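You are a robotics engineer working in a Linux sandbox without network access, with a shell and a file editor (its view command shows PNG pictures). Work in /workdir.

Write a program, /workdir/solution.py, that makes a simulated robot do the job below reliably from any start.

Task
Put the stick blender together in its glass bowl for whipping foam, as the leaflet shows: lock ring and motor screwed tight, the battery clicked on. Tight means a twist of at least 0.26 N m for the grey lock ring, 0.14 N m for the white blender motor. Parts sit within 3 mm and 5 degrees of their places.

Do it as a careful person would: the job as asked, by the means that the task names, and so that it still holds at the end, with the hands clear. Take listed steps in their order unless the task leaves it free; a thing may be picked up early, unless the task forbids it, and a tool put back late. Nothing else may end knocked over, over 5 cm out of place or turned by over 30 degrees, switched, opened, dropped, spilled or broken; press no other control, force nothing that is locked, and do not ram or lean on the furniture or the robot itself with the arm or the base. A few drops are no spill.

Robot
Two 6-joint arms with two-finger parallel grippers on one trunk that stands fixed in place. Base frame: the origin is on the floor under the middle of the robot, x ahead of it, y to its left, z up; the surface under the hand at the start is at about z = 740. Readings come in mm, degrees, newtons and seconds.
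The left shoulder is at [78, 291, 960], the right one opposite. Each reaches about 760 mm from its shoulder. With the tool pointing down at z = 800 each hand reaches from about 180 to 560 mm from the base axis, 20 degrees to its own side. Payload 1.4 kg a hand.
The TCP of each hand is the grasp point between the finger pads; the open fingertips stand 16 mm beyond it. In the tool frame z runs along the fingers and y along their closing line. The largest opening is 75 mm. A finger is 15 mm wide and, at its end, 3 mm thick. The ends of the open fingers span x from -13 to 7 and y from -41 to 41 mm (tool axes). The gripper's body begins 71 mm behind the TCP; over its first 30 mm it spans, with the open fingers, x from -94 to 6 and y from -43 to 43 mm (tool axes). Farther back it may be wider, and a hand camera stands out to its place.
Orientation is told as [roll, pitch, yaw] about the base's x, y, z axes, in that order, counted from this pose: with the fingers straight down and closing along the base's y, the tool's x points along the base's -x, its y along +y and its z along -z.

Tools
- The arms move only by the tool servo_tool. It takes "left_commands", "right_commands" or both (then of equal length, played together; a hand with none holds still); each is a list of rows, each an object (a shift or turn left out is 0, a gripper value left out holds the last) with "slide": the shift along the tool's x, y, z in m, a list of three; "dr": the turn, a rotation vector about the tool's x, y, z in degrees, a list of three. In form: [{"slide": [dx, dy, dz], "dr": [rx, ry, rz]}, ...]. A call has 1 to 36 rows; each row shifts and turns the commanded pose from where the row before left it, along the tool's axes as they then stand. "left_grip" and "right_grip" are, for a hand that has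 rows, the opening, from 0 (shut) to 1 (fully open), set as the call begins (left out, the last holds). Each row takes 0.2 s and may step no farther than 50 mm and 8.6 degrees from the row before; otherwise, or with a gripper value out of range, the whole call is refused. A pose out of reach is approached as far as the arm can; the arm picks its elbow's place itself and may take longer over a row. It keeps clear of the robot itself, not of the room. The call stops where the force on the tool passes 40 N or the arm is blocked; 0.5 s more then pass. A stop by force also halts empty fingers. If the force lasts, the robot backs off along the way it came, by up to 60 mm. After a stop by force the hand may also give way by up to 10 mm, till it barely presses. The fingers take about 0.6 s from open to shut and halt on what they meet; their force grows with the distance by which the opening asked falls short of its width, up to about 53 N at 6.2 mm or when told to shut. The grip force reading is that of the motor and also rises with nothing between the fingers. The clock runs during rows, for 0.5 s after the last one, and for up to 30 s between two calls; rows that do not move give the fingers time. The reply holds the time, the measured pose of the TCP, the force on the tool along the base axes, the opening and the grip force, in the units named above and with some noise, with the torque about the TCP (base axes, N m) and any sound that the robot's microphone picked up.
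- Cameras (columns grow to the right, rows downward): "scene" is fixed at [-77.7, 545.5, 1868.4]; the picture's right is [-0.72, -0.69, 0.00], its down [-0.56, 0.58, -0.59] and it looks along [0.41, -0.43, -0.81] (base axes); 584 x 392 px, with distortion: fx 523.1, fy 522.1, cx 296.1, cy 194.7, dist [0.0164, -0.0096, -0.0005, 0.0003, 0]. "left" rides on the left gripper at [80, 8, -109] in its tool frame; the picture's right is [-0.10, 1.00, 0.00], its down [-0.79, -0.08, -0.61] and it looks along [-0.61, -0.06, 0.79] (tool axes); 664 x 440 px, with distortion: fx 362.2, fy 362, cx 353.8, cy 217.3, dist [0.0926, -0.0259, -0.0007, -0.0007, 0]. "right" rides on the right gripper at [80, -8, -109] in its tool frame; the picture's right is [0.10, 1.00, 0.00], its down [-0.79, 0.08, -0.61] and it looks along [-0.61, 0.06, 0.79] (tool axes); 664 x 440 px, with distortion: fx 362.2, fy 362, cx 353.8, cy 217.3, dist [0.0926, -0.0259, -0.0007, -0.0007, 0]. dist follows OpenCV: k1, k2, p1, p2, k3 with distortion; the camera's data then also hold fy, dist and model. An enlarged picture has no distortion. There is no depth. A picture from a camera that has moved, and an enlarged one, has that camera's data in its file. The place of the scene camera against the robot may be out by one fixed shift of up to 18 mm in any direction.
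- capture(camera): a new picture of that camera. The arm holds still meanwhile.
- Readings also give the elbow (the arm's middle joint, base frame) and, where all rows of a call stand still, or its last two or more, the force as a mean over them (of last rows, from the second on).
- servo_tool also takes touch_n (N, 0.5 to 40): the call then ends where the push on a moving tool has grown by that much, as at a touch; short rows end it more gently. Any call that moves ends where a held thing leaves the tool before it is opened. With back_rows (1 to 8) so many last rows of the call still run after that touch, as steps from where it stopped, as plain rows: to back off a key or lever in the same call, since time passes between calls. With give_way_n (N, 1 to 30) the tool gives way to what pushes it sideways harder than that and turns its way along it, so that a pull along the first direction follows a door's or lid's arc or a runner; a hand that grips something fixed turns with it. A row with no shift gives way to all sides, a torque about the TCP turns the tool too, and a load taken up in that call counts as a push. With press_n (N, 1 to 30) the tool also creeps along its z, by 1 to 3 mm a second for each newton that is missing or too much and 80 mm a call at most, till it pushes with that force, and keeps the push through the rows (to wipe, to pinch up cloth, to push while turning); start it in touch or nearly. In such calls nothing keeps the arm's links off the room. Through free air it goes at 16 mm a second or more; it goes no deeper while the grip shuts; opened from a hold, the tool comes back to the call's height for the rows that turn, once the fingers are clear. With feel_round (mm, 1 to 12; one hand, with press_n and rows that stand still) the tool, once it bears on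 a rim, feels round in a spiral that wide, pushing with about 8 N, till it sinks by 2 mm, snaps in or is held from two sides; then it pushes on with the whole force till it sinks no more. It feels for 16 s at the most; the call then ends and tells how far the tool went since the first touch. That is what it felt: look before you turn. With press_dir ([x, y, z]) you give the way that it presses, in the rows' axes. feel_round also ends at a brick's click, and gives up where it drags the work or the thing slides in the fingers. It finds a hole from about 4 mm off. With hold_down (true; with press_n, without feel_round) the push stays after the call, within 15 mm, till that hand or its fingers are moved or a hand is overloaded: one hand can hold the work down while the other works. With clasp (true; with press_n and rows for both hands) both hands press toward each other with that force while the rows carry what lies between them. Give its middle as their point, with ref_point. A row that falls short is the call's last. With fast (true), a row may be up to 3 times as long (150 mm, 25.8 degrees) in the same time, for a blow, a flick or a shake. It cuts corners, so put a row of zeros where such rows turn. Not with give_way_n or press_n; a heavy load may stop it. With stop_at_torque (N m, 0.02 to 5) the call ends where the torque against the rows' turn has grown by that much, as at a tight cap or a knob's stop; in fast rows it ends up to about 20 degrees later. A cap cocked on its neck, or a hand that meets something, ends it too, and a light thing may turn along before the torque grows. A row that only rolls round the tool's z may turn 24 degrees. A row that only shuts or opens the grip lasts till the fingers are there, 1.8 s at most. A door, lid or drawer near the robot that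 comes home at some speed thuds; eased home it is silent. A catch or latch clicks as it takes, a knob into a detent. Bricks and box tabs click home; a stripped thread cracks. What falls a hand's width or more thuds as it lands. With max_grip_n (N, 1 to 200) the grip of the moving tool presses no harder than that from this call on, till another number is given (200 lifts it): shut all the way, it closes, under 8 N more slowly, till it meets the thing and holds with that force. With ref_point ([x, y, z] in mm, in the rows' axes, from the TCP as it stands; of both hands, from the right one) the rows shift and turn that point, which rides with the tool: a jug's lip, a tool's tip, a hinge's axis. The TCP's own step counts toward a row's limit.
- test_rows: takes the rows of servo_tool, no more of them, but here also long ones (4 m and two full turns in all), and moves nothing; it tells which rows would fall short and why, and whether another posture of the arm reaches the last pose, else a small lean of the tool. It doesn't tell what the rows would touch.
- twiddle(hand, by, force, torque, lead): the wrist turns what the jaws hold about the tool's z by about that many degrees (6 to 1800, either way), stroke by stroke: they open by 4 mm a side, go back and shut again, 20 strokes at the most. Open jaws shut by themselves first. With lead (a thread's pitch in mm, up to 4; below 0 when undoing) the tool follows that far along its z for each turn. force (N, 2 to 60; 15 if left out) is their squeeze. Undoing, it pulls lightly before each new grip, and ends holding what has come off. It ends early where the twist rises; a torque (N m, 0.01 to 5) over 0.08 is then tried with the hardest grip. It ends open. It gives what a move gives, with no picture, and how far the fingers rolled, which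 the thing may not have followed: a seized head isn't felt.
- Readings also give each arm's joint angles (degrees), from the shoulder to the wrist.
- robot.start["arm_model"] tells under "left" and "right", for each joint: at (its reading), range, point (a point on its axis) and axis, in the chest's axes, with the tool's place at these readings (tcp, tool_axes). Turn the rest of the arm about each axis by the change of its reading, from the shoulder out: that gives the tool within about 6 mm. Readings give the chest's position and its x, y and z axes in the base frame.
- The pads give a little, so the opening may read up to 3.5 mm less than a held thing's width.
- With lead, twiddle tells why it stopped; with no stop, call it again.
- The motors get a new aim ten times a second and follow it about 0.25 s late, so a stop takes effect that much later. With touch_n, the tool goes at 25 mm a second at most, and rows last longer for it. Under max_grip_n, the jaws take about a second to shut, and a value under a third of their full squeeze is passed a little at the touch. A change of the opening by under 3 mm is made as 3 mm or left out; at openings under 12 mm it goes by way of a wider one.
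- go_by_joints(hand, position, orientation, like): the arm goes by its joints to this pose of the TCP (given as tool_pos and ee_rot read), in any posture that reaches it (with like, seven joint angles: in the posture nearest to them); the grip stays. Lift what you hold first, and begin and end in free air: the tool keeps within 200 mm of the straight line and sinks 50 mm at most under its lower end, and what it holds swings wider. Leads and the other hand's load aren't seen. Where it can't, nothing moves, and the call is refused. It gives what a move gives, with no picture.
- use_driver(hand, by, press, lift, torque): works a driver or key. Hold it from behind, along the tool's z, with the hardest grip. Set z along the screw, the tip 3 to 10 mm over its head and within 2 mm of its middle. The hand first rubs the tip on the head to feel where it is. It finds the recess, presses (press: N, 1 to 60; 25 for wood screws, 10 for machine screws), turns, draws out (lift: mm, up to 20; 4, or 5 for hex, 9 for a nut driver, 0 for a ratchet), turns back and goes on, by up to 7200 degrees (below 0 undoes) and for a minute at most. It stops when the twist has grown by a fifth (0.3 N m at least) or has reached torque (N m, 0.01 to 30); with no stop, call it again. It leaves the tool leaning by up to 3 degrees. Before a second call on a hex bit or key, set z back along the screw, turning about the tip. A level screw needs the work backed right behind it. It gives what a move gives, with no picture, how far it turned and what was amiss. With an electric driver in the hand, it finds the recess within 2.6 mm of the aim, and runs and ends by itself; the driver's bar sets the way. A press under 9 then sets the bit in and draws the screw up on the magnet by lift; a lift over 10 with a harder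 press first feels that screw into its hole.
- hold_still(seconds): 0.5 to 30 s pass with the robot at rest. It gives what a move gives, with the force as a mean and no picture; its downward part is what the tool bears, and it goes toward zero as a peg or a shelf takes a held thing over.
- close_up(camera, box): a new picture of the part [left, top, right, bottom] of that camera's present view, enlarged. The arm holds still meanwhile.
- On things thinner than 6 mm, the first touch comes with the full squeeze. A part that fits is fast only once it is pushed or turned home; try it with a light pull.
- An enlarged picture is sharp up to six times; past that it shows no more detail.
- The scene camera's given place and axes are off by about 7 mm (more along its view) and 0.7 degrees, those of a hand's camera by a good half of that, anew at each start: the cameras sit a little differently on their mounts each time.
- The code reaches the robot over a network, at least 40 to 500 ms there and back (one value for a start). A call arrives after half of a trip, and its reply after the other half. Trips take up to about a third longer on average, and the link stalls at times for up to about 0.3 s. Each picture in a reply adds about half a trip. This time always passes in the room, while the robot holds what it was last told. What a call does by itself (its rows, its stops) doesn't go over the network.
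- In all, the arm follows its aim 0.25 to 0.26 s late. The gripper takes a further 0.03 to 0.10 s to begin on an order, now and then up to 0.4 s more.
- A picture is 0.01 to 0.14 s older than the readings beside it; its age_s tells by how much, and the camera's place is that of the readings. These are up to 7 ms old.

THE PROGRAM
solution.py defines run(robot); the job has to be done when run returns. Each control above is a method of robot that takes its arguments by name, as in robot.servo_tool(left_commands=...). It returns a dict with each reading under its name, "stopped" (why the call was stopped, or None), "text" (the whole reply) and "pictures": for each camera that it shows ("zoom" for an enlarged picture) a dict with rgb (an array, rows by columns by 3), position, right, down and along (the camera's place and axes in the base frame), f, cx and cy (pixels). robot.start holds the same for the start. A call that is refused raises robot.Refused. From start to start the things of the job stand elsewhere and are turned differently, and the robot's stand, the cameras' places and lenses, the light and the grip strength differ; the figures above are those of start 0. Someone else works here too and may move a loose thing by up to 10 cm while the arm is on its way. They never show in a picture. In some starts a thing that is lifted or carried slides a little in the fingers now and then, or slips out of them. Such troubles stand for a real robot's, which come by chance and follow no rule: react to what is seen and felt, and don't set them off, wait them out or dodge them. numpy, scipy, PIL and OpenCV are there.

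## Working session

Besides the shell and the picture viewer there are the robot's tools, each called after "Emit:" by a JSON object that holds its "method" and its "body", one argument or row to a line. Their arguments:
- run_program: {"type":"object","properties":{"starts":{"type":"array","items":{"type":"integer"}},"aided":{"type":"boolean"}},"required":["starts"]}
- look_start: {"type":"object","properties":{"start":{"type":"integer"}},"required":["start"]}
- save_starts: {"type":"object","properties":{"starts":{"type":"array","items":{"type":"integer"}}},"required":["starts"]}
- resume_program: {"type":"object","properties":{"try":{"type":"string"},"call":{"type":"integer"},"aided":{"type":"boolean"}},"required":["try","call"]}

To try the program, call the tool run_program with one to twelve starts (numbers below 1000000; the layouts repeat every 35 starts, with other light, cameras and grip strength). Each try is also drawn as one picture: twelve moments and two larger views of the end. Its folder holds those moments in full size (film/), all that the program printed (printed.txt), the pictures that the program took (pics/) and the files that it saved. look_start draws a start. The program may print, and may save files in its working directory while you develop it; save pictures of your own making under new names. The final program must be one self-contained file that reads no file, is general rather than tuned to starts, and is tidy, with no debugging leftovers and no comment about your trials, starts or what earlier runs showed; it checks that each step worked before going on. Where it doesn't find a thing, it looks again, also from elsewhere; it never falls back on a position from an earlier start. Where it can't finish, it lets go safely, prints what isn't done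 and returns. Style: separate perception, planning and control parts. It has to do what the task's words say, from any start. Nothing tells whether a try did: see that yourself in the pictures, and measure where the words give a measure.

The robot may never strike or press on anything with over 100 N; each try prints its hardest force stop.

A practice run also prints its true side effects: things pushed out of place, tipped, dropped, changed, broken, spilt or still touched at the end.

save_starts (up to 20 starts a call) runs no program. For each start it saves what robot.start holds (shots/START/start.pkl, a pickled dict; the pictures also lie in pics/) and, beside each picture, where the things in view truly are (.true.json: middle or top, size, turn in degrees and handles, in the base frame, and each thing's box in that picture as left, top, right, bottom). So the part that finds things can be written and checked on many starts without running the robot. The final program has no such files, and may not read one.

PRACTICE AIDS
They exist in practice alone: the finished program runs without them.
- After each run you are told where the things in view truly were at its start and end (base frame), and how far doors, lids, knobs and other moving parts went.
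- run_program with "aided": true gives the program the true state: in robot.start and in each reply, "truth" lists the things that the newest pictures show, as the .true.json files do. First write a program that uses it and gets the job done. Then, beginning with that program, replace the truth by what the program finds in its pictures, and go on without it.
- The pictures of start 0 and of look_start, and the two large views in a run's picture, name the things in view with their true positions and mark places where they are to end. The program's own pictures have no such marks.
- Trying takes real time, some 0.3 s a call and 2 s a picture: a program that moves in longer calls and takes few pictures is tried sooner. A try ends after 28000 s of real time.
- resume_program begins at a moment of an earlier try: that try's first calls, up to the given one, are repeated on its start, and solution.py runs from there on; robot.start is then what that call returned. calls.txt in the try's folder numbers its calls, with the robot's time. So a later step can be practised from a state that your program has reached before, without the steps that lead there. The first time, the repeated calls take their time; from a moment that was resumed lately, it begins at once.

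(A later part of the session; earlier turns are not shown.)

```bash
cd /workdir; cat src/10_geometry.py src/20_models.py
```

```text
"""Assembles the foam whipper of the leaflet with two arms and their hand cameras.

The file has five parts: geometry, models of the robot and the things, perception, planning and
control. Lengths are in mm, angles in degrees, forces in N and torques in N m.
"""
import contextlib
import copy
import itertools
from collections import Counter
from dataclasses import dataclass, replace

import cv2
import numpy as np
from scipy.spatial import ConvexHull
from scipy.spatial.distance import cdist
from scipy.spatial.transform import Rotation

# ======================================================================================
# Geometry
# ======================================================================================

RAD = np.pi / 180
UP = np.array([0.0, 0.0, 1.0])
LEVEL = np.array([1.0, 1.0, 0.0])


def norm(v):
    return np.sqrt(np.sum(np.square(v), axis=-1))


def unit(v):
    return v / np.maximum(norm(v), 1e-12)[..., None]


def rot(vector):
    """The rotation matrix of a rotation vector."""
    return cv2.Rodrigues(np.asarray(vector, float) * RAD)[0]


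def rotvec(matrix):
    return Rotation.from_matrix(matrix).as_rotvec(degrees=True)


def angle_between(a, b):
    return np.arccos(np.clip(unit(a) @ unit(b), -1, 1)) / RAD


def swing(a, b):
    """The shortest rotation that takes direction a to direction b."""
    return rot(unit(np.cross(a, b) + [1e-9, 0, 0]) * angle_between(a, b))


def heading(v):
    return np.arctan2(v[1], v[0]) / RAD


def lever(offset):
    """Matrix that restates a twist (shift, turn) about a point that lies offset away."""
    x, y, z = offset * RAD
    matrix = np.eye(6)
    matrix[:3, 3:] = [[0, z, -y], [-z, 0, x], [y, -x, 0]]
    return matrix


def reframe(rotation):
    """Matrix that turns a twist's axes."""
    return np.kron(np.eye(2), rotation)


def spread(mm, degrees):
    """Covariance of a twist; each argument is one deviation or one per axis."""
    return np.diag(np.concatenate([np.ones(3) * mm, np.ones(3) * degrees]) ** 2)


class Pose:
    """A rigid placement: origin p and axes R (as columns)."""

    def __init__(self, p=(0, 0, 0), R=None):
        self.p = np.array(p, float)
        self.R = np.eye(3) if R is None else R

    def __matmul__(self, other):
        if isinstance(other, Pose):
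            return Pose(self.p + self.R @ other.p, self.R @ other.R)
        return np.asarray(other) @ self.R.T + self.p

    @property
    def axis(self):
        return self.R[:, 2]

    def along(self, height):
        """The point that far along the z axis."""
        return self.p + self.axis * height

    def inv(self):
        return Pose(-self.p @ self.R, self.R.T)

    def shifted(self, shift):
        return Pose(self.p + shift, self.R)

    def turned(self, rotation, pivot):
        return Pose(pivot + rotation @ (self.p - pivot), rotation @ self.R)

    def nudged(self, twist):
        return Pose(self.p + twist[:3], rot(twist[3:]) @ self.R)

    def twist_to(self, other):
        return np.concatenate([other.p - self.p, rotvec(other.R @ self.R.T)])

    def line_to(self, other, step, turn):
        """Poses on the straight way to another one, no more than step and turn apart."""
        twist = self.twist_to(other)
        count = int(max(norm(twist[:3]) / step, norm(twist[3:]) / turn)) + 1
        return [self.nudged(twist * (i + 1) / count) for i in range(count)]


class Convex:
    """The convex hull of some corners, as something that blocks the view."""

    def __init__(self, corners):
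        self.planes = np.unique(ConvexHull(corners).equations.round(4), axis=0)

    def hides(self, points, eye, margin):
        normals, offsets = self.planes[:, :3], self.planes[:, 3] - margin
        outside = points @ normals.T + offsets
        rate = (eye - points) @ normals.T + 1e-9
        crossing = -outside / rate
        enter = np.where(rate < 0, crossing, 0).max(axis=1)
        leave = np.where(rate > 0, crossing, 1).min(axis=1)
        return np.maximum(enter, 0) < np.minimum(leave, 1)


# ======================================================================================
# Models: the robot
# ======================================================================================

SIDES = {"left": 1, "right": -1}
OTHER = {"left": "right", "right": "left"}
SHOULDER = {side: np.array([60.0, 300.0 * sign, 960.0]) for side, sign in SIDES.items()}
POINTING_DOWN = np.diag([-1.0, 1.0, -1.0])
POINTING_AHEAD = np.array([[0.0, 0.0, 1.0], [0.0, 1.0, 0.0], [-1.0, 0.0, 0.0]])
JOINT_AXES = np.eye(3)[[2, 1, 1, 1, 2, 0]]
JOINT_ZERO = np.array([0, 0, 90, 0, 0, 0])
JOINT_RANGE = np.array([[-148, 148], [-88, 118], [22, 175], [-88, 88], [-88, 88], [-118, 118]])
LINKS = np.array([[20, 0, 0], [0, 0, 264], [245, 0, 60], [74, 0, 0], [0, 0, 0], [166.3, 0, -44]])
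HOME_JOINTS = np.array([0.0, 15.0, 90.0, 75.0, 0.0, 0.0])
FULL_OPENING = 75.0
BEAM_FRONT, BEAM_TOP = 152.0, 870.0
BASE_SPHERES = np.array([[*(SHOULDER[side] - UP * depth), 57] for side in SIDES for depth in (0, 35, 70)])

# A finger in the tool frame, y counted outward from its pad: corners of three cross-sections,
# and the edges that its own camera sees against the background.
FINGER_SECTIONS = np.array([
    [[6, 0, 16], [6, 2.8, 16], [-5.5, 0, 16], [-5.5, 2.8, 16]],
    [[6, 0.3, -12], [6, 7.6, -12], [-30, 0.7, -12], [-30, 7.6, -12]],
    [[6.5, 3, -52], [6.5, 24, -52], [-70, 3, -52], [-70, 24, -52]]])
FINGER_EDGES = np.array([
    [[5.88, 3.13, 14], [6.08, 7.56, -11.6]], [[6.08, 7.56, -11.6], [6.29, 21.78, -46]],
    [[-7.09, -0.21, 14], [-33.32, 0.88, -16]], [[-5, 0.05, 16], [3, 0.05, 16]],
    [[5.83, 1, 15.78], [6.07, 2.2, 15.91]]])


def on_finger(points, sign, opening):
    """Finger points in the tool frame, for the finger on that side of the opening."""
    return (points + [0, opening / 2, 0]) * [1, sign, 1]


def box_corners(*ranges):
    return np.array(list(itertools.product(*ranges)), float)


FINGER_HULLS = [Convex(FINGER_SECTIONS[:2].reshape(-1, 3)),
                Convex(FINGER_SECTIONS[1:].reshape(-1, 3)),
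                Convex(box_corners((-97, 7), (0, 25), (-63, -48)))]
PALM_HULLS = [Convex(box_corners((-94, 7), (-44, 44), (-100, -58))),
              Convex(box_corners((-76, -12), (-32, 32), (-200, -100)))]


def hand_hides(points, eye, opening, margin):
    """Which points the gripper hides from an eye, all in the tool frame."""
    hidden = np.any([hull.hides(points, eye, margin) for hull in PALM_HULLS], axis=0)
    for sign, hull in itertools.product((1, -1), FINGER_HULLS):
        mirror, pad = [1, sign, 1], [0, opening / 2, 0]
        hidden |= hull.hides(points * mirror - pad, eye * mirror - pad, margin)
    return hidden


# Spheres (x, y, z, radius) in the tool frame that stand for the hand in tests of clearance.
FINGER_POINTS = np.array([
    (x, y, z) for z, back, thick, count in (
        (16, -6, 2.8, 3), (10, -11, 3.8, 3), (3, -17, 5, 4), (-4, -23, 6.3, 4), (-12, -30, 7.6, 5),
        (-22, -40, 12, 5), (-33, -52, 16, 5), (-44, -68, 21, 6), (-56, -97, 24, 7))
    for x in np.linspace(6, back, count) for y in (0, thick)])
HAND_SPHERES = np.array([(x, y, -72, 12) for x in np.linspace(-84, -3, 5) for y in (-42, -21, 0, 21, 42)]
                        + [(-44, 0, z, 40) for z in (-105, -135, -165, -195)]
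                        + [(80, 0, -112, 24), (50, 0, -120, 18), (20, 0, -125, 18)])


def hand_spheres(tool, opening):
    fingers = np.vstack([on_finger(FINGER_POINTS, sign, opening) for sign in (1, -1)])
    spheres = np.vstack([np.pad(fingers, ((0, 0), (0, 1))), HAND_SPHERES])
    return np.column_stack([tool @ spheres[:, :3], spheres[:, 3]])


def link_spheres(side, joints):
    points = forward(side, joints)[1]
    centres = np.vstack([np.linspace(a, b, int(norm(b - a) / 35) + 2)
                         for a, b in zip(points[1:4], points[2:5])])
    return np.column_stack([centres, np.full(len(centres), 42.0)])


def forward(side, joints):
    """The tool's pose, and a point on each joint's axis with that axis."""
    point, rotation, points, axes = SHOULDER[side], np.eye(3), [], []
    for axis, link, angle in zip(JOINT_AXES, LINKS, joints - JOINT_ZERO):
        points.append(point)
        axes.append(rotation @ axis)
        rotation = rotation @ rot(axis * angle)
        point = point + rotation @ link
    return Pose(point, rotation @ POINTING_AHEAD), np.array(points), np.array(axes)


def inverse(side, tool):
    """Joint angles for a tool pose; beyond reach the elbow comes out as stretched."""
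    wrist = tool @ [-44, 0, -166.3] - SHOULDER[side]
    yaw = heading(wrist)
    m = rot(-UP * yaw) @ tool.R @ POINTING_AHEAD.T
    pitch = np.arctan2(-m[2, 0], m[0, 0])
    bend, roll = np.arcsin(np.clip(m[1, 0], -1, 1)), np.arctan2(-m[1, 2], m[1, 1])
    out = norm(wrist[:2]) - LINKS[0, 0] - LINKS[3, 0] * np.cos(pitch)
    up = wrist[2] + LINKS[3, 0] * np.sin(pitch)
    upper, fore = norm(LINKS[1:3])
    knee = np.arccos(np.clip((out**2 + up**2 - upper**2 - fore**2) / (2 * upper * fore), -1, 1))
    shoulder = np.arctan2(out, up) - np.arctan2(fore * np.sin(knee), upper + fore * np.cos(knee))
    elbow = knee + np.arctan2(LINKS[2, 2], LINKS[2, 0])
    nod = pitch - shoulder - elbow + np.pi / 2
    return np.array([yaw * RAD, shoulder, elbow, nod, bend, roll]) / RAD


def joint_margin(joints):
    """Degrees left to the nearest end of a joint's useful range."""
    return min((joints - JOINT_RANGE[:, 0]).min(), (JOINT_RANGE[:, 1] - joints).min())


def jacobian(side, joints):
    """The tool's twist per degree of each joint (as columns)."""
    tool, points, axes = forward(side, joints)
    return np.hstack([np.cross(axes, tool.p - points) * RAD, axes]).T


HOME_MOTION = jacobian("left", HOME_JOINTS)
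HOME_PLACE = {side: forward(side, HOME_JOINTS)[0].p for side in SIDES}


def error_basis(side, joints):
    """Twists by which the true tool departs from its reading, one column per cause.

    The causes are offsets of the joints, sag of the two wrist joints, a constant twist and a
    tilt of the arm's base.
    """
    tool, points, axes = forward(side, joints)
    motion = jacobian(side, joints)
    offsets = motion.copy()
    offsets[:3] -= HOME_MOTION[:3]
    palm = points[4] + 75 * tool.axis
    moments = [0.0074 * (palm - points[3]) + 0.0081 * (points[4] - points[3]),
               0.0074 * (palm - points[4])]
    sag = motion[:, 3:5] * np.sum(np.cross(moments, -UP) * axes[3:5], axis=1)
    tilt = lever(tool.p - HOME_PLACE[side])[:, 3:5]
    return np.hstack([offsets, sag, np.eye(6), tilt])


ERROR_MEAN = np.array([0, 0, 0, 0, 0, 0, 0.35, 0.35, 0, 0, 0, 0, 0, 0, 0, -0.7])
ERROR_DEVIATION = np.array([0.7, 0.9, 0.9, 2.8, 1.2, 1.5, 0.25, 0.25, 2.5, 2.5, 2.5,
                            0.3, 0.5, 0.3, 0.4, 0.6])


def facing_out(side, point, tilt, roll=0.0):
    """A tool pose at a point, tilted from straight down away from the arm's shoulder."""
    outward = rot(UP * heading(point - SHOULDER[side])) @ rot([0, -tilt, 0])
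    return Pose(point, outward @ POINTING_DOWN @ rot(UP * roll))


# ======================================================================================
# Models: the things
# ======================================================================================

TABLE_TOP = 740.0
BOARD_HALF = np.array([145.0, 300.0])
BOARD_THICKNESS = 8.0


class Wire:
    """A shape that shows straight edges."""

    blur = 0.1
    radius = 25.0
    middle = np.zeros(3)

    def __init__(self, segments):
        self.segments = segments

    def visible_segments(self, eye):
        return self.segments

    def outline(self, eye, step):
        """Points on the edges that an eye sees, and the edges' directions there."""
        points, tangents = [], []
        for start, end in self.visible_segments(eye):
            count = max(3, int(norm(end - start) / step))
            points.append(np.linspace(start, end, count + 2)[1:-1])
            tangents.append(np.tile(unit(end - start), (count, 1)))
        return np.vstack(points), np.vstack(tangents)


class Board(Wire):
    """The parts board, with its origin in the middle of its top."""

    blur = 0.5
    radius = 200.0

    def __init__(self):
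        corners = np.array([[-1, -1, 0], [1, -1, 0], [1, 1, 0], [-1, 1, 0]]) * [*BOARD_HALF, 0]
        super().__init__(np.stack([corners, np.roll(corners, -1, axis=0)], axis=1))

    def visible_segments(self, eye):
        for start, end in self.segments:
            side_seen = (eye - start) @ np.cross(end - start, UP) > 0
            drop = UP * (BOARD_THICKNESS - 1 if side_seen else 0.7)
            yield start - drop, end - drop


class Lathe:
    """A solid of revolution about z, with its origin in the middle of its underside.

    profile: corners (radius, height), counter-clockwise round the material
    colour: the colour class that it shows, None for glass
    weight: in N
    lying: tilt of its axis when it lies on its side
    clear: whether edges show through it
    blur: how far its true edges may lie from the profile's
    """

    def __init__(self, profile, colour, weight, lying=None, clear=False, blur=0.12):
        self.profile = np.array(profile, float)
        self.colour, self.weight, self.lying = colour, weight, lying
        self.clear, self.blur = clear, blur
        self.radius, self.height = self.profile.max(axis=0)
        self.middle = UP * self.height / 2
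        self.sides = np.diff(self.profile, axis=0)
        self.normals = unit(self.sides[:, ::-1] * [1, -1])
        self.skin = self._skin(160)

    def _skin(self, count):
        """Points spread evenly just outside the surface."""
        radii = self.profile[:-1, 0] + self.sides[:, 0] / 2
        area = np.concatenate([[0], np.cumsum(radii * norm(self.sides))])
        place = np.interp((np.arange(count) + 0.5) / count * area[-1], area, np.arange(len(area)))
        side = place.astype(int)
        r, z = (self.profile[side] + self.sides[side] * (place - side)[:, None]
                + 0.2 * self.normals[side]).T
        turn = np.arange(count) * 137.5 * RAD
        return np.column_stack([r * np.cos(turn), r * np.sin(turn), z])

    def distance(self, points):
        """Distance of points from the surface, negative inside."""
        flat = np.column_stack([norm(points[:, :2]), points[:, 2]])[:, None] - self.profile[:-1]
        share = np.sum(flat * self.sides, axis=2) / np.sum(self.sides**2, axis=1)
        gap = norm(flat - np.clip(share, 0, 1)[..., None] * self.sides).min(axis=1)
        level = flat[..., 1] / (self.sides[:, 1] + 1e-9)
        crossings = (level >= 0) & (level < 1) & (level * self.sides[:, 0] > flat[..., 0])
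        return np.where(crossings.sum(axis=1) % 2, -gap, gap)

    def top(self, radii):
        """The height of its upper surface at some distances from the axis."""
        share = (radii[:, None] - self.profile[:-1, 0]) / (self.sides[:, 0] + 1e-9)
        heights = self.profile[:-1, 1] + share * self.sides[:, 1]
        return np.where((share >= 0) & (share <= 1), heights, -np.inf).max(axis=1)

    def resting(self, tilt, yaw):
        """Its pose when it rests over the origin with its axis tilted toward that heading."""
        rotation = rot(UP * yaw) @ rot([0, tilt, 0])
        corners = self.profile - [0, self.height / 2]
        height = (corners @ [np.sin(tilt * RAD), -np.cos(tilt * RAD)]).max()
        return Pose(UP * height - rotation @ self.middle, rotation)

    def hides(self, points, eye):
        """Which points it hides from an eye: each sight line is cut with each cone of it."""
        if self.clear:
            return np.zeros(len(points), bool)
        sight = eye - points
        rise = np.where(abs(self.sides[:, 1]) < 0.01, 0.01, self.sides[:, 1])
        above = points[:, 2:] - self.profile[:-1, 1]
        radius = self.profile[:-1, 0] + self.sides[:, 0] / rise * above
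        growth = self.sides[:, 0] / rise * sight[:, 2:]
        a = np.sum(sight[:, :2] ** 2, axis=1)[:, None] - growth**2
        b = np.sum(sight[:, :2] * points[:, :2], axis=1)[:, None] - radius * growth
        c = np.sum(points[:, :2] ** 2, axis=1)[:, None] - radius**2
        square = b * b - a * c
        t = (np.multiply.outer([-1, 1], np.sqrt(np.maximum(square, 0))) - b) / (a + 1e-12)
        share = (above + t * sight[:, 2:]) / rise
        return ((square > 0) & (t > 0) & (t < 1) & (share >= 0) & (share <= 1)).any(axis=(0, 2))

    def _rims(self, out, up, step):
        """Rows (turn, radius, height, normal, 0) on the corners that show as edges."""
        for (r, z), before, after in zip(self.profile[1:], self.normals, self.normals[1:]):
            turn = np.linspace(0, 2 * np.pi, max(12, int(2 * np.pi * r / step)), endpoint=False)
            first, second = (n[0] * (out * np.cos(turn) - r) + n[1] * (up - z) > 0
                             for n in (before, after))
            turn = turn[first | second if before @ after < 0.87 else first ^ second]
            yield np.column_stack([turn, np.tile([r, z, *unit(before + after), 0], (len(turn), 1))])

    def _flanks(self, out, up, step):
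        """Rows (turn, radius, height, normal, 1) where the sight lines graze the outside."""
        for corner, side, normal in zip(self.profile, self.sides, self.normals):
            if normal[0] < 1e-3:
                continue
            cosine = (corner[0] - normal[1] * (up - corner[1]) / normal[0]) / out
            count = round(norm(side) / step * out / np.hypot(out, up - corner[1]))
            if abs(cosine) < 1 and count:
                places = corner + np.outer((np.arange(count) + 0.5) / count, side)
                for sign in (1, -1):
                    yield np.column_stack([np.full(count, sign * np.arccos(cosine)), places,
                                           np.tile([*normal, 1], (count, 1))])

    def outline(self, eye, step):
        """Points on the edges that an eye sees, and the edges' directions there."""
        view = norm(eye[:2]) + 1e-6, eye[2], step
        turn, r, z, n_r, n_z, flank = np.vstack([*self._rims(*view), *self._flanks(*view)]).T[..., None]
        turn = turn + heading(eye) * RAD
        outward = np.hstack([np.cos(turn), np.sin(turn), 0 * turn])
        points = r * outward + z * UP
        tangents = np.where(flank > 0, n_r * UP - n_z * outward, outward[:, [1, 0, 2]] * [-1, 1, 0])
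        seen = ~self.hides(points + 0.15 * (n_r * outward + n_z * UP), eye)
        return points[seen], tangents[seen]


SHAPES = {
    "stand": Lathe([(0, 0), (62.8, 0), (62.8, 15.6), (46, 15.6), (46, 8.3), (0, 8.3)], "dark", 4.5),
    "bowl": Lathe([(0, 0), (42, 0), (42, 6), (58.4, 16.7), (71, 32.5), (79, 53), (83.4, 72.4),
                   (80.5, 72.4), (76, 53), (68, 34), (56, 19), (38, 7), (30, 5), (0, 5)],
                  None, 3.5, blur=0.5),
    "foot": Lathe([(0, 20), (27, 6), (27, 0), (29, 0), (29, 10), (27.5, 17), (23.6, 23.7),
                   (18.5, 29.2), (12.5, 33), (12.3, 38), (17, 62), (17, 118.5), (14, 118.5),
                   (14, 131.5), (8.4, 131.5), (8.4, 120), (0, 120)], "light", 1.0, 96.5),
    "lid": Lathe([(22, 7), (22, 6.5), (76, 6.5), (76, 0), (78.5, 0), (78.5, 6.5), (86.8, 6.5),
                  (86.8, 9.5), (24.9, 9.5), (24.9, 27.5), (22, 27.5), (22, 7)],
                 "light", 1.0, clear=True, blur=0.2),
    "bush": Lathe([(17.4, 1), (17.4, 0), (21.3, 0), (21.3, 14), (24.5, 14), (24.5, 18),
                   (17.4, 18), (17.4, 1)], "teal", 0.1),
    "ring": Lathe([(17.7, 17.5), (17.7, 16.5), (25.6, 16.5), (25.6, 0), (29.6, 0), (29.6, 18.3),
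                   (28.4, 19.8), (17.7, 19.8), (17.7, 17.5)], "plain", 0.2),
    "coupling": Lathe([(0, 0), (7, 0), (8, 1), (8, 23), (7, 24), (0, 24)], "dark", 0.1, 90),
    "motor": Lathe([(0, 12), (14.5, 12), (14.5, 0), (21, 0), (24.3, 14), (24, 55), (23.2, 85),
                    (23.5, 100), (15, 100), (15, 107.5), (0, 107.5)], "light", 2.0, 91),
    "battery": Lathe([(0, 8), (15.5, 8), (15.5, 0), (23.5, 0), (23.5, 40.3), (12, 41.9),
                      (0, 42.1)], "teal", 1.0, 90),
}


@dataclass(frozen=True)
class Gate:
    """A narrow place on a part's way down.

    guide: the part that it passes there
    height: how high over its seat it is then
    play: how far off the middle it may be
    """
    guide: str
    height: float
    play: float


@dataclass(frozen=True)
class Thread:
    """A screw thread.

    proud: how high over its seat the part rests before it is turned
    turn: how far it turns from there
    twist: the torque that counts as tight
    push: the push under which the parts below resist well over that torque without turning along
    """
    proud: float
    turn: float
    twist: float
    push: float


@dataclass(frozen=True)
class Joint:
    """How a part goes on its base.

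    height: the height of its seat on the base
    witness: the part beside which it is best seen there
    stop: the height over the seat down to which the hand takes it
    snaps: whether it has to be pressed home from there
    """
    base: str
    height: float
    witness: str
    gates: tuple
    stop: float = 0.0
    thread: Thread = None
    snaps: bool = False


JOINTS = {
    "bowl": Joint("stand", 8.0, "stand", (Gate("stand", 7.5, 1.2),)),
    "foot": Joint("bowl", 5.0, "bowl", (Gate("bowl", 67, 20), Gate("bowl", 1, 0.7))),
    "lid": Joint("bowl", 66.0, "foot", (Gate("foot", 64, 3.0), Gate("bowl", 6.5, 1.0))),
    "bush": Joint("lid", 13.8, "lid", (Gate("foot", 56.5, 2.0), Gate("foot", 43.5, 0.6),
                                       Gate("lid", 14, 0.8)), stop=7.0),
    "ring": Joint("lid", 16.0, "foot", (Gate("foot", 54.5, 8.0), Gate("foot", 38, 2.0),
                                        Gate("foot", 25, 0.7), Gate("foot", 16, 0.8)),
                  stop=8.0, thread=Thread(8.0, 740, 0.26, 17)),
    "coupling": Joint("foot", 120.0, "foot", (Gate("foot", 11.5, 0.6),), stop=4.5),
    "motor": Joint("foot", 118.5, "ring", (Gate("foot", 25.5, 4.0), Gate("foot", 13, 0.6)),
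                   stop=5.0, thread=Thread(5.0, 370, 0.14, 28)),
    "battery": Joint("motor", 100.0, "motor", (Gate("motor", 7.5, 0.6),), stop=5.0, snaps=True),
}
```

```bash
cd /workdir; cat src/50_planning.py
```

```text
# ======================================================================================
# Planning: clear poses and routes, grasps, viewpoints and free places
# ======================================================================================

class Setback(Exception):
    """A step did not work out; it may be tried again after a fresh look."""


@dataclass(frozen=True)
class Hold:
    """A way to hold a thing.

    tip: height in the thing down to which the fingers reach
    depth: the tool's z at which the pads bear on it
    lean: angle between the fingers and its axis, about the closing line
    width, opening: the gap between the fingers on it, and on their way to it
    radius, slant: for a hold on its wall, where that lies and how it slants
    """
    tip: float
    depth: float
    lean: float
    width: float
    opening: float
    radius: float = 0.0
    slant: float = 0.0

    def tool(self):
        """The tool's pose in the thing's frame."""
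        lean = self.lean * RAD
        height = self.tip + (16 - self.depth) * np.cos(lean) + 6 * abs(np.sin(lean))
        turn = rot([-self.slant, 0, 0]) @ rot([0, -self.lean, 0]) @ POINTING_DOWN
        return Pose([0, self.radius, height], turn) @ Pose([0, 0, -self.depth])


LEANS = (0, 12, 24, 36, 48, 60, -12)
UPRIGHT_HOLDS = {
    "stand": [Hold(10, 13, lean, 16.5, 38, 54.5 * s) for lean in LEANS for s in (1, -1)],
    "bowl": [Hold(48, 6, lean, 5, 32, 78.8 * s, 13 * s) for lean in LEANS for s in (1, -1)],
    "foot": [Hold(92, 4, lean, 34, 60) for lean in LEANS],
    "lid": [Hold(12.5, 9, lean, 49.8, 72) for lean in LEANS],
    "bush": [Hold(9, 10, lean, 49, 70) for lean in LEANS],
    "ring": [Hold(5, 9, lean, 59, 75) for lean in LEANS],
    "coupling": [Hold(12, 11, lean, 16, 36) for lean in LEANS],
    "motor": [Hold(72, 4, lean, 47, 70) for lean in LEANS],
    "battery": [Hold(16, 6, lean, 47, 68) for lean in LEANS],
}
CROSSINGS = (50, 60, 70, 80, 90, -45, -55, -65, -75)
LYING_HOLDS = {
    "foot": [Hold(tip, 4, lean, 34, 56) for lean in CROSSINGS for tip in (90, 75)],
    "coupling": [Hold(11, 11, lean, 16, 32) for lean in CROSSINGS],
    "motor": [Hold(tip, 2, lean, 48, 70) for lean in CROSSINGS for tip in (45, 30, 65)],
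    "battery": [Hold(14, 4, lean, 47, 68) for lean in CROSSINGS],
}


@dataclass(frozen=True)
class Goal:
    """Where a thing is let go, and from how high above it is lowered there."""
    pose: Pose
    rise: float = 35.0


@dataclass
class Grasp:
    """A planned grasp of a thing, and the goal to which it can take it."""
    name: str
    side: str
    hold: Hold
    tool: Pose
    merit: float = 0.0
    goal: Goal = None

    def backed_off(self, distance):
        return self.tool.shifted(unit(UP - 0.6 * self.tool.axis) * distance)


def about_axis(pose, step):
    """The same pose of a round thing, turned about its axis in steps."""
    return [pose @ Pose(R=rot(UP * turn)) for turn in np.arange(0, 360, step)]


def joint_distance(start, goal):
    """How far the hand goes between two postures, as degrees at the shoulder."""
    change = goal - start
    return max(norm(change * [1.1, 1.1, 0.9, 0.5, 0.4, 0.4]), abs(change[1] + change[2]),
               0.45 * np.hypot(change[1:4].sum(), abs(change[[0, 4, 5]]).sum()))


def joint_line(start, goal, step):
    """Postures after start up to goal, no more than a step apart."""
    return np.linspace(start, goal, int(joint_distance(start, goal) / step) + 2)[1:]


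def parked(side):
    return inverse(side, facing_out(side, np.array([240.0, 420.0 * SIDES[side], 1010.0]), 8))


class Surroundings:
    """What one hand has to keep clear of, and the poses and routes that do.

    With alone, the other arm is taken to be parked.
    """

    FLOOR_BONUS = 5.0
    ROOMY = 25.0
    DRAWN_UP = np.array([-5.0, 75.0, 75.0])

    def __init__(self, world, side, alone=False):
        self.world, self.side = world, side
        self.load = world.things.get(world.held_by(side))
        self.solids = [(shape, pose.inv()) for shape, pose in world.solids([world.held_by(side)])]
        other = OTHER[side]
        joints = parked(other) if alone else inverse(other, world.reading[other])
        hand = hand_spheres(world.tool(other, forward(other, joints)[0]), world.opening[other])
        fingers, palm = np.split(hand, [-len(HAND_SPHERES)])
        self.robot = np.vstack([fingers[::5] + [0, 0, 0, 5], palm, link_spheres(other, joints),
                                BASE_SPHERES])

    def gap(self, spheres):
        """The least distance of some spheres from anything; the floor may be nearer."""
        points, radii = spheres[:, :3], spheres[:, 3]
        x, _, z = (self.world.pose("board").inv() @ points).T
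        floor = np.clip(self.world.board_distance(points) - 3, z, z + BOARD_THICKNESS)
        leaflet = (BOARD_HALF[0] - x) * 0.87 + z * 0.45
        beam = np.maximum(points[:, 0] - BEAM_FRONT, points[:, 2] - BEAM_TOP) - 15
        robot = (cdist(points, self.robot[:, :3]) - self.robot[:, 3]).min(axis=1) - 15
        least = (np.min([floor + self.FLOOR_BONUS, leaflet, beam, robot], axis=0) - radii).min()
        for shape, to_local in self.solids:
            local = to_local @ points
            reach = np.hypot(shape.radius, shape.height / 2) + least
            near = norm(local - shape.middle) - radii < reach
            if near.any():
                least = min(least, (shape.distance(local[near]) - radii[near]).min())
        return least

    def posture(self, tool):
        return inverse(self.side, self.world.reading_for(self.side, tool))

    def margin(self, tool):
        """Degrees that the joints have left when the tool truly has that pose."""
        joints = inverse(self.side, tool)
        rough = joint_margin(joints)
        if rough < -12 or rough > 18 and joints[2] > 70:
            return rough
        return joint_margin(self.posture(tool))

    def hand_gap(self, tool, opening, loaded=False):
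        spheres = [hand_spheres(tool, opening), link_spheres(self.side, inverse(self.side, tool))[6:]]
        if loaded and self.load:
            skin = tool @ self.load.pose @ self.load.shape.skin
            spheres.append(np.column_stack([skin, np.full(len(skin), self.load.shape.radius / 15)]))
        return self.gap(np.vstack(spheres))

    def _lifted(self, joints, height):
        """A posture near this one with the tool at least that high."""
        for share in np.linspace(0, 1, 11):
            drawn = joints.copy()
            drawn[1:4] += share * (self.DRAWN_UP - joints[1:4])
            tool = forward(self.side, drawn)[0]
            lifted = inverse(self.side, tool.shifted(UP * max(0, height - tool.p[2])))
            if joint_margin(lifted) > 3:
                return lifted
        return drawn

    def _detours(self, start, goal):
        yield []
        lowest = min(forward(self.side, joints)[0].p[2] for joints in (start, goal))
        for height in np.arange(lowest + 40, 1160, 45):
            yield [self._lifted(start, height), self._lifted(goal, height)]
        yield [self._lifted(start, 1000), parked(self.side), self._lifted(goal, 1000)]
        random, limits = np.random.default_rng(0), (JOINT_RANGE + [4, -4]).T
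        for _ in range(40):
            yield [self._lifted(np.clip(joints + random.normal(size=6) * 8, *limits),
                                random.uniform(lowest, lowest + 300)) for joints in (start, goal)]

    def route(self, goal, opening):
        """Postures that lead from the present one to the goal, well clear of everything."""
        def gap(joints):
            tool = self.world.tool(self.side, forward(self.side, joints)[0])
            return self.hand_gap(tool, opening, loaded=True)

        start = inverse(self.side, self.world.reading[self.side])
        first, last = gap(start), gap(goal)
        best, least = None, np.inf
        for tried, detour in enumerate(self._detours(start, goal)):
            corners = [start, *detour, goal]
            checks = np.vstack([joint_line(a, b, 2.0) for a, b in zip(corners, corners[1:])])
            lack = 0.0
            for joints in checks[:-1]:
                wanted = min(self.ROOMY, first + joint_distance(start, joints),
                             last + joint_distance(joints, goal))
                found = gap(joints)
                lack = max(lack, (wanted - found) / max(wanted, 10))
                if found < min(first - 2, last - 2, 3) or lack > least:
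                    break
            else:
                best, least = corners, lack
            if least < 0.15 + 0.03 * tried:
                break
        if best is None:
            raise Setback(f"the {self.side} hand has no clear way")
        return np.vstack([joint_line(a, b, 3.5) for a, b in zip(best, best[1:])])

    def placement(self, held, goal, opening, margin):
        """The merit and pose of the best tool pose that takes a thing, held like that, to a goal.

        None if there is no such pose that leaves the joints that margin.
        """
        options = []
        for turned in about_axis(goal.pose, 10):
            tool = turned @ held.inv()
            way = [tool, tool.shifted(UP * goal.rise)]
            left = min(self.margin(pose) for pose in way)
            if left > margin and abs(tool.R[2, 1]) < 0.55:
                gap = min(self.hand_gap(pose, opening) for pose in way)
                wrist = abs(inverse(self.side, tool)[4:]).sum()
                if gap > margin - 4:
                    options.append((min(gap, 20) / 2 + min(left, 15) / 2 - wrist / 60
                                    - 6 * abs(tool.R[2, 1]), tool))
        return max(options, key=lambda option: option[0], default=None)

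    def best_grasp(self, name, hold, near=None):
        """The best grasp with that hold, or None; near is one from which it may hardly differ."""
        grasps = []
        for turned in about_axis(self.world.pose(name), 5 if near else 10):
            grasp = Grasp(name, self.side, hold, turned @ hold.tool())
            change = norm(near.tool.twist_to(grasp.tool)[3:]) if near else 0.0
            if change > 25 or grasp.tool.axis[2] > -0.3 or abs(grasp.tool.R[2, 1]) > 0.55:
                continue
            margin = min(self.margin(grasp.tool), self.margin(grasp.backed_off(45)) + 2)
            if margin < (3 if near else 5):
                continue
            gap = min(self.hand_gap(grasp.backed_off(d), hold.opening) for d in (0, 12, 28, 45))
            grasp.merit = (2 * min(gap, 6) + min(margin, 15) / 3 - change / 5
                           - 6 * abs(grasp.tool.R[2, 1]) - abs(hold.lean) / 12)
            if gap > (1.0 if near else 1.5):
                grasps.append(grasp)
        return max(grasps, key=lambda grasp: grasp.merit, default=None)


def plan_grasp(world, name, goals):
    """The best grasp that takes a thing to one of the goals, the earlier the better; or None."""
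    tilt, grasps = angle_between(world.pose(name).axis, UP), []
    holds = UPRIGHT_HOLDS[name] * int(tilt < 70) + LYING_HOLDS.get(name, []) * int(tilt > 40)
    for side in SIDES:
        room = Surroundings(world, side, alone=True)
        for grasp in filter(None, (room.best_grasp(name, hold) for hold in holds)):
            for rank, goal in enumerate(goals):
                plan = room.placement(grasp.hold.tool().inv(), goal, grasp.hold.width + 8, 6)
                if plan:
                    merit = grasp.merit + plan[0] - rank / 4 - 6 * world.failures[side, grasp.hold]
                    grasps.append(replace(grasp, merit=merit, goal=goal))
                    break
    return max(grasps, key=lambda grasp: grasp.merit, default=None)


def tool_for(world, name, goal, height):
    """The tool pose nearest to the present one that holds a thing that high over a goal."""
    pose, tool = world.pose(name), world.tool(world.things[name].holder)
    return tool.turned(swing(pose.axis, goal.axis), pose.p).shifted(goal.p + UP * height - pose.p)


def gate_axis(world, name, gate):
    """Where a part is as it enters a gate: at the gate's height, on the axis of its guide."""
    guide = world.pose(gate.guide)
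    return Pose(guide.along(world.seat(name).p[2] + gate.height - guide.p[2]))


STROKE, RUN_UP = 150.0, 10.0


def wound_back(tool):
    """The pose from which the open hand runs up to the beginning of a stroke."""
    return tool.turned(rot(UP * RUN_UP), tool.p)


def plan_turning(world, name, height, sides):
    """A grasp from straight above that begins a stroke, for a part that high over its seat."""
    hold, grasps = UPRIGHT_HOLDS[name][0], []
    pose = world.pose(name)
    point = pose.along(world.seat(name).p[2] + height + hold.tool().p[2] - pose.p[2])
    for side in sides:
        room = Surroundings(world, side, alone=True)
        tools = [facing_out(side, point, 0, roll) for roll in np.linspace(-STROKE / 2, STROKE / 2, 7)]
        grasps.append(Grasp(name, side, hold, tools[0], min(room.margin(tool) for tool in tools)))
    return max(grasps, key=lambda grasp: grasp.merit)


SITE_ROOM = 125.0


def choose_site(world):
    """A place for the stand over which both hands can point straight down."""
    places = table_places(world, range(265, 380, 5), range(-150, 151, 5))
    left, right = (norm((places - SHOULDER[side])[:, :2]) for side in SIDES)
    cost = (np.maximum(left - 440, 0) + np.maximum(right - 365, 0)) / 10
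    cost += norm(places[:, :2] - [295, -40]) / 200 + np.maximum(72 - world.board_distance(places), 0)
    for name in JOINTS:
        room = free_room(world, places, SHAPES.keys() - {name})
        cost += (room < SITE_ROOM + 3) + 10 / np.maximum(room, SITE_ROOM)
    return places[cost.argmin()]


def in_the_way(world, site):
    """The parts that lie where the whipper is to stand."""
    return [name for name in JOINTS
            if norm((world.pose(name) @ SHAPES[name].skin - site)[:, :2]).min() < SITE_ROOM]


def parking_places(world, name, site, size):
    """Free places of that size, away from the site, for a thing; the best first."""
    places = table_places(world, range(270, 640, 20), range(-500, 501, 20))
    room = np.minimum(free_room(world, places, [name]), norm((places - site)[:, :2]) - SITE_ROOM)
    usable = ((room > size + 25) & (abs(world.board_distance(places)) > size + 12)
              & (norm((places - world.middle(name))[:, :2]) > 60))
    cost = norm(abs(places[:, :2]) - [330, 330]) / 3 - np.minimum(room, 130)
    chosen = []
    for place in places[usable][cost[usable].argsort()]:
        if len(chosen) < 10 and all(norm(place - other) > 90 for other in chosen):
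            chosen.append(place)
    return chosen


def plan_parking(world, name, site, onward=None):
    """A grasp that stands a thing up out of the way, or else lays it so that one can; or None.

    With onward, a hand must be able to take it on to that goal from where it is stood.
    """
    def leading_to(goals, poses):
        return [Goal(pose) for pose in poses if plan_grasp(world.supposing(name, pose), name, goals)]

    shape = SHAPES[name]
    poses = [Pose(place) for place in parking_places(world, name, site, shape.radius)]
    standing = leading_to([onward], poses) if onward else [Goal(pose) for pose in poses]
    grasp = plan_grasp(world, name, standing)
    if grasp or not shape.lying:
        return grasp
    for place in parking_places(world, name, site, shape.height / 2 + 10)[:5]:
        outward = heading(place - SHOULDER["left" if place[1] > 0 else "right"])
        for turn in (105, -105, 135, -135):
            pose = shape.resting(shape.lying, outward + turn).shifted(place)
            grasp = plan_grasp(world, name, [Goal(pose)])
            if grasp and leading_to(standing, [pose]):
                return grasp
    return None


def plan_unblocking(world, name, site, movable):
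    """A grasp that takes the nearest of the movable things away from a thing, or None."""
    skin = world.pose(name) @ SHAPES[name].skin
    gaps = {other: cdist(skin, world.pose(other) @ SHAPES[other].skin).min()
            for other in movable if other != name}
    near = [other for other in sorted(gaps, key=gaps.get) if gaps[other] < 90]
    return next(filter(None, (plan_parking(world, other, site) for other in near)), None)


def plan_viewpoint(world, side, point, size, descent):
    """A pose from which this hand's camera sees a point from the side, across the other's view.

    The other hand must remain free to go down by descent.
    """
    other = OTHER[side]
    rooms = [Surroundings(world.lowering(other, share * descent), side) for share in (0, 1, 0.5)]
    other_sight = unit((point - world.camera(other, world.tool(other)).p) * LEVEL)
    options = []
    for tilt, swerve, roll, distance in itertools.product(
            (25, 40, 55, 70), range(-60, 61, 15), (0, -40, 40, -80, 80), (60, 90, 125, 165, 220)):
        tool = facing_out(side, point, tilt, roll).turned(rot(UP * swerve), point)
        tool = tool @ Pose([0.4 * distance - 35, 0, -distance])
        sight = point - world.camera(side, tool).p
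        across = abs(np.cross(other_sight, unit(sight * LEVEL))[2])
        dip = angle_between(sight, UP) - 90
        merit = (2 * across - abs(dip - 25) / 25 - abs(norm(sight) - 2.6 * size) / 100
                 - abs(roll) / 400 - abs(swerve) / 80)
        options.append((merit, tool))
    worker = world.lowering(other, descent / 2).tool(other).inv()
    for _, tool in sorted(options, key=lambda option: -option[0]):
        eye = worker @ world.camera(side, tool).p
        if (rooms[0].margin(tool) > 5
                and not hand_hides(worker @ point[None] + [0, 0, 8], eye, FULL_OPENING, 0)[0]
                and all(room.hand_gap(tool, FULL_OPENING) > 22 for room in rooms)):
            return tool
    return None


def plan_overviews(world, side, target, random, count):
    """Postures from which the camera looks down on a place, each from another side."""
    room, chosen = Surroundings(world, side, alone=True), []
    for _ in range(400):
        tool = facing_out(side, target, random.uniform(0, 50), random.uniform(-150, 150))
        camera = world.camera(side, tool)
        sight = unit(camera.R @ [random.uniform(-0.3, 0.3), -0.25, 1])
        tool = tool.shifted(target - sight * random.uniform(300, 420) - camera.p)
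        if (sight[2] < -0.65 and all(angle_between(sight, other) > 22 for other, _ in chosen)
                and tool.p[2] > 940 and room.margin(tool) > 5 and room.hand_gap(tool, 0) > 35):
            chosen.append((sight, room.posture(tool)))
    return sorted((joints for _, joints in chosen[:count]), key=lambda joints: joints[5])


def plan_survey(world, side):
    """Postures from which the camera covers this hand's half of the table."""
    room, sign = Surroundings(world, side, alone=True), SIDES[side]
    poses = [facing_out(side, np.array([x, y * sign, 1010]), tilt, roll * sign)
             for x, y, tilt, roll in ((330, 290, 8, 15), (400, 120, 12, -80), (240, 110, 3, -45),
                                      (290, 230, 3, 80), (290, 330, 3, -95))]
    return [inverse(side, pose) for pose in poses if room.hand_gap(pose, 0) > 25]
```

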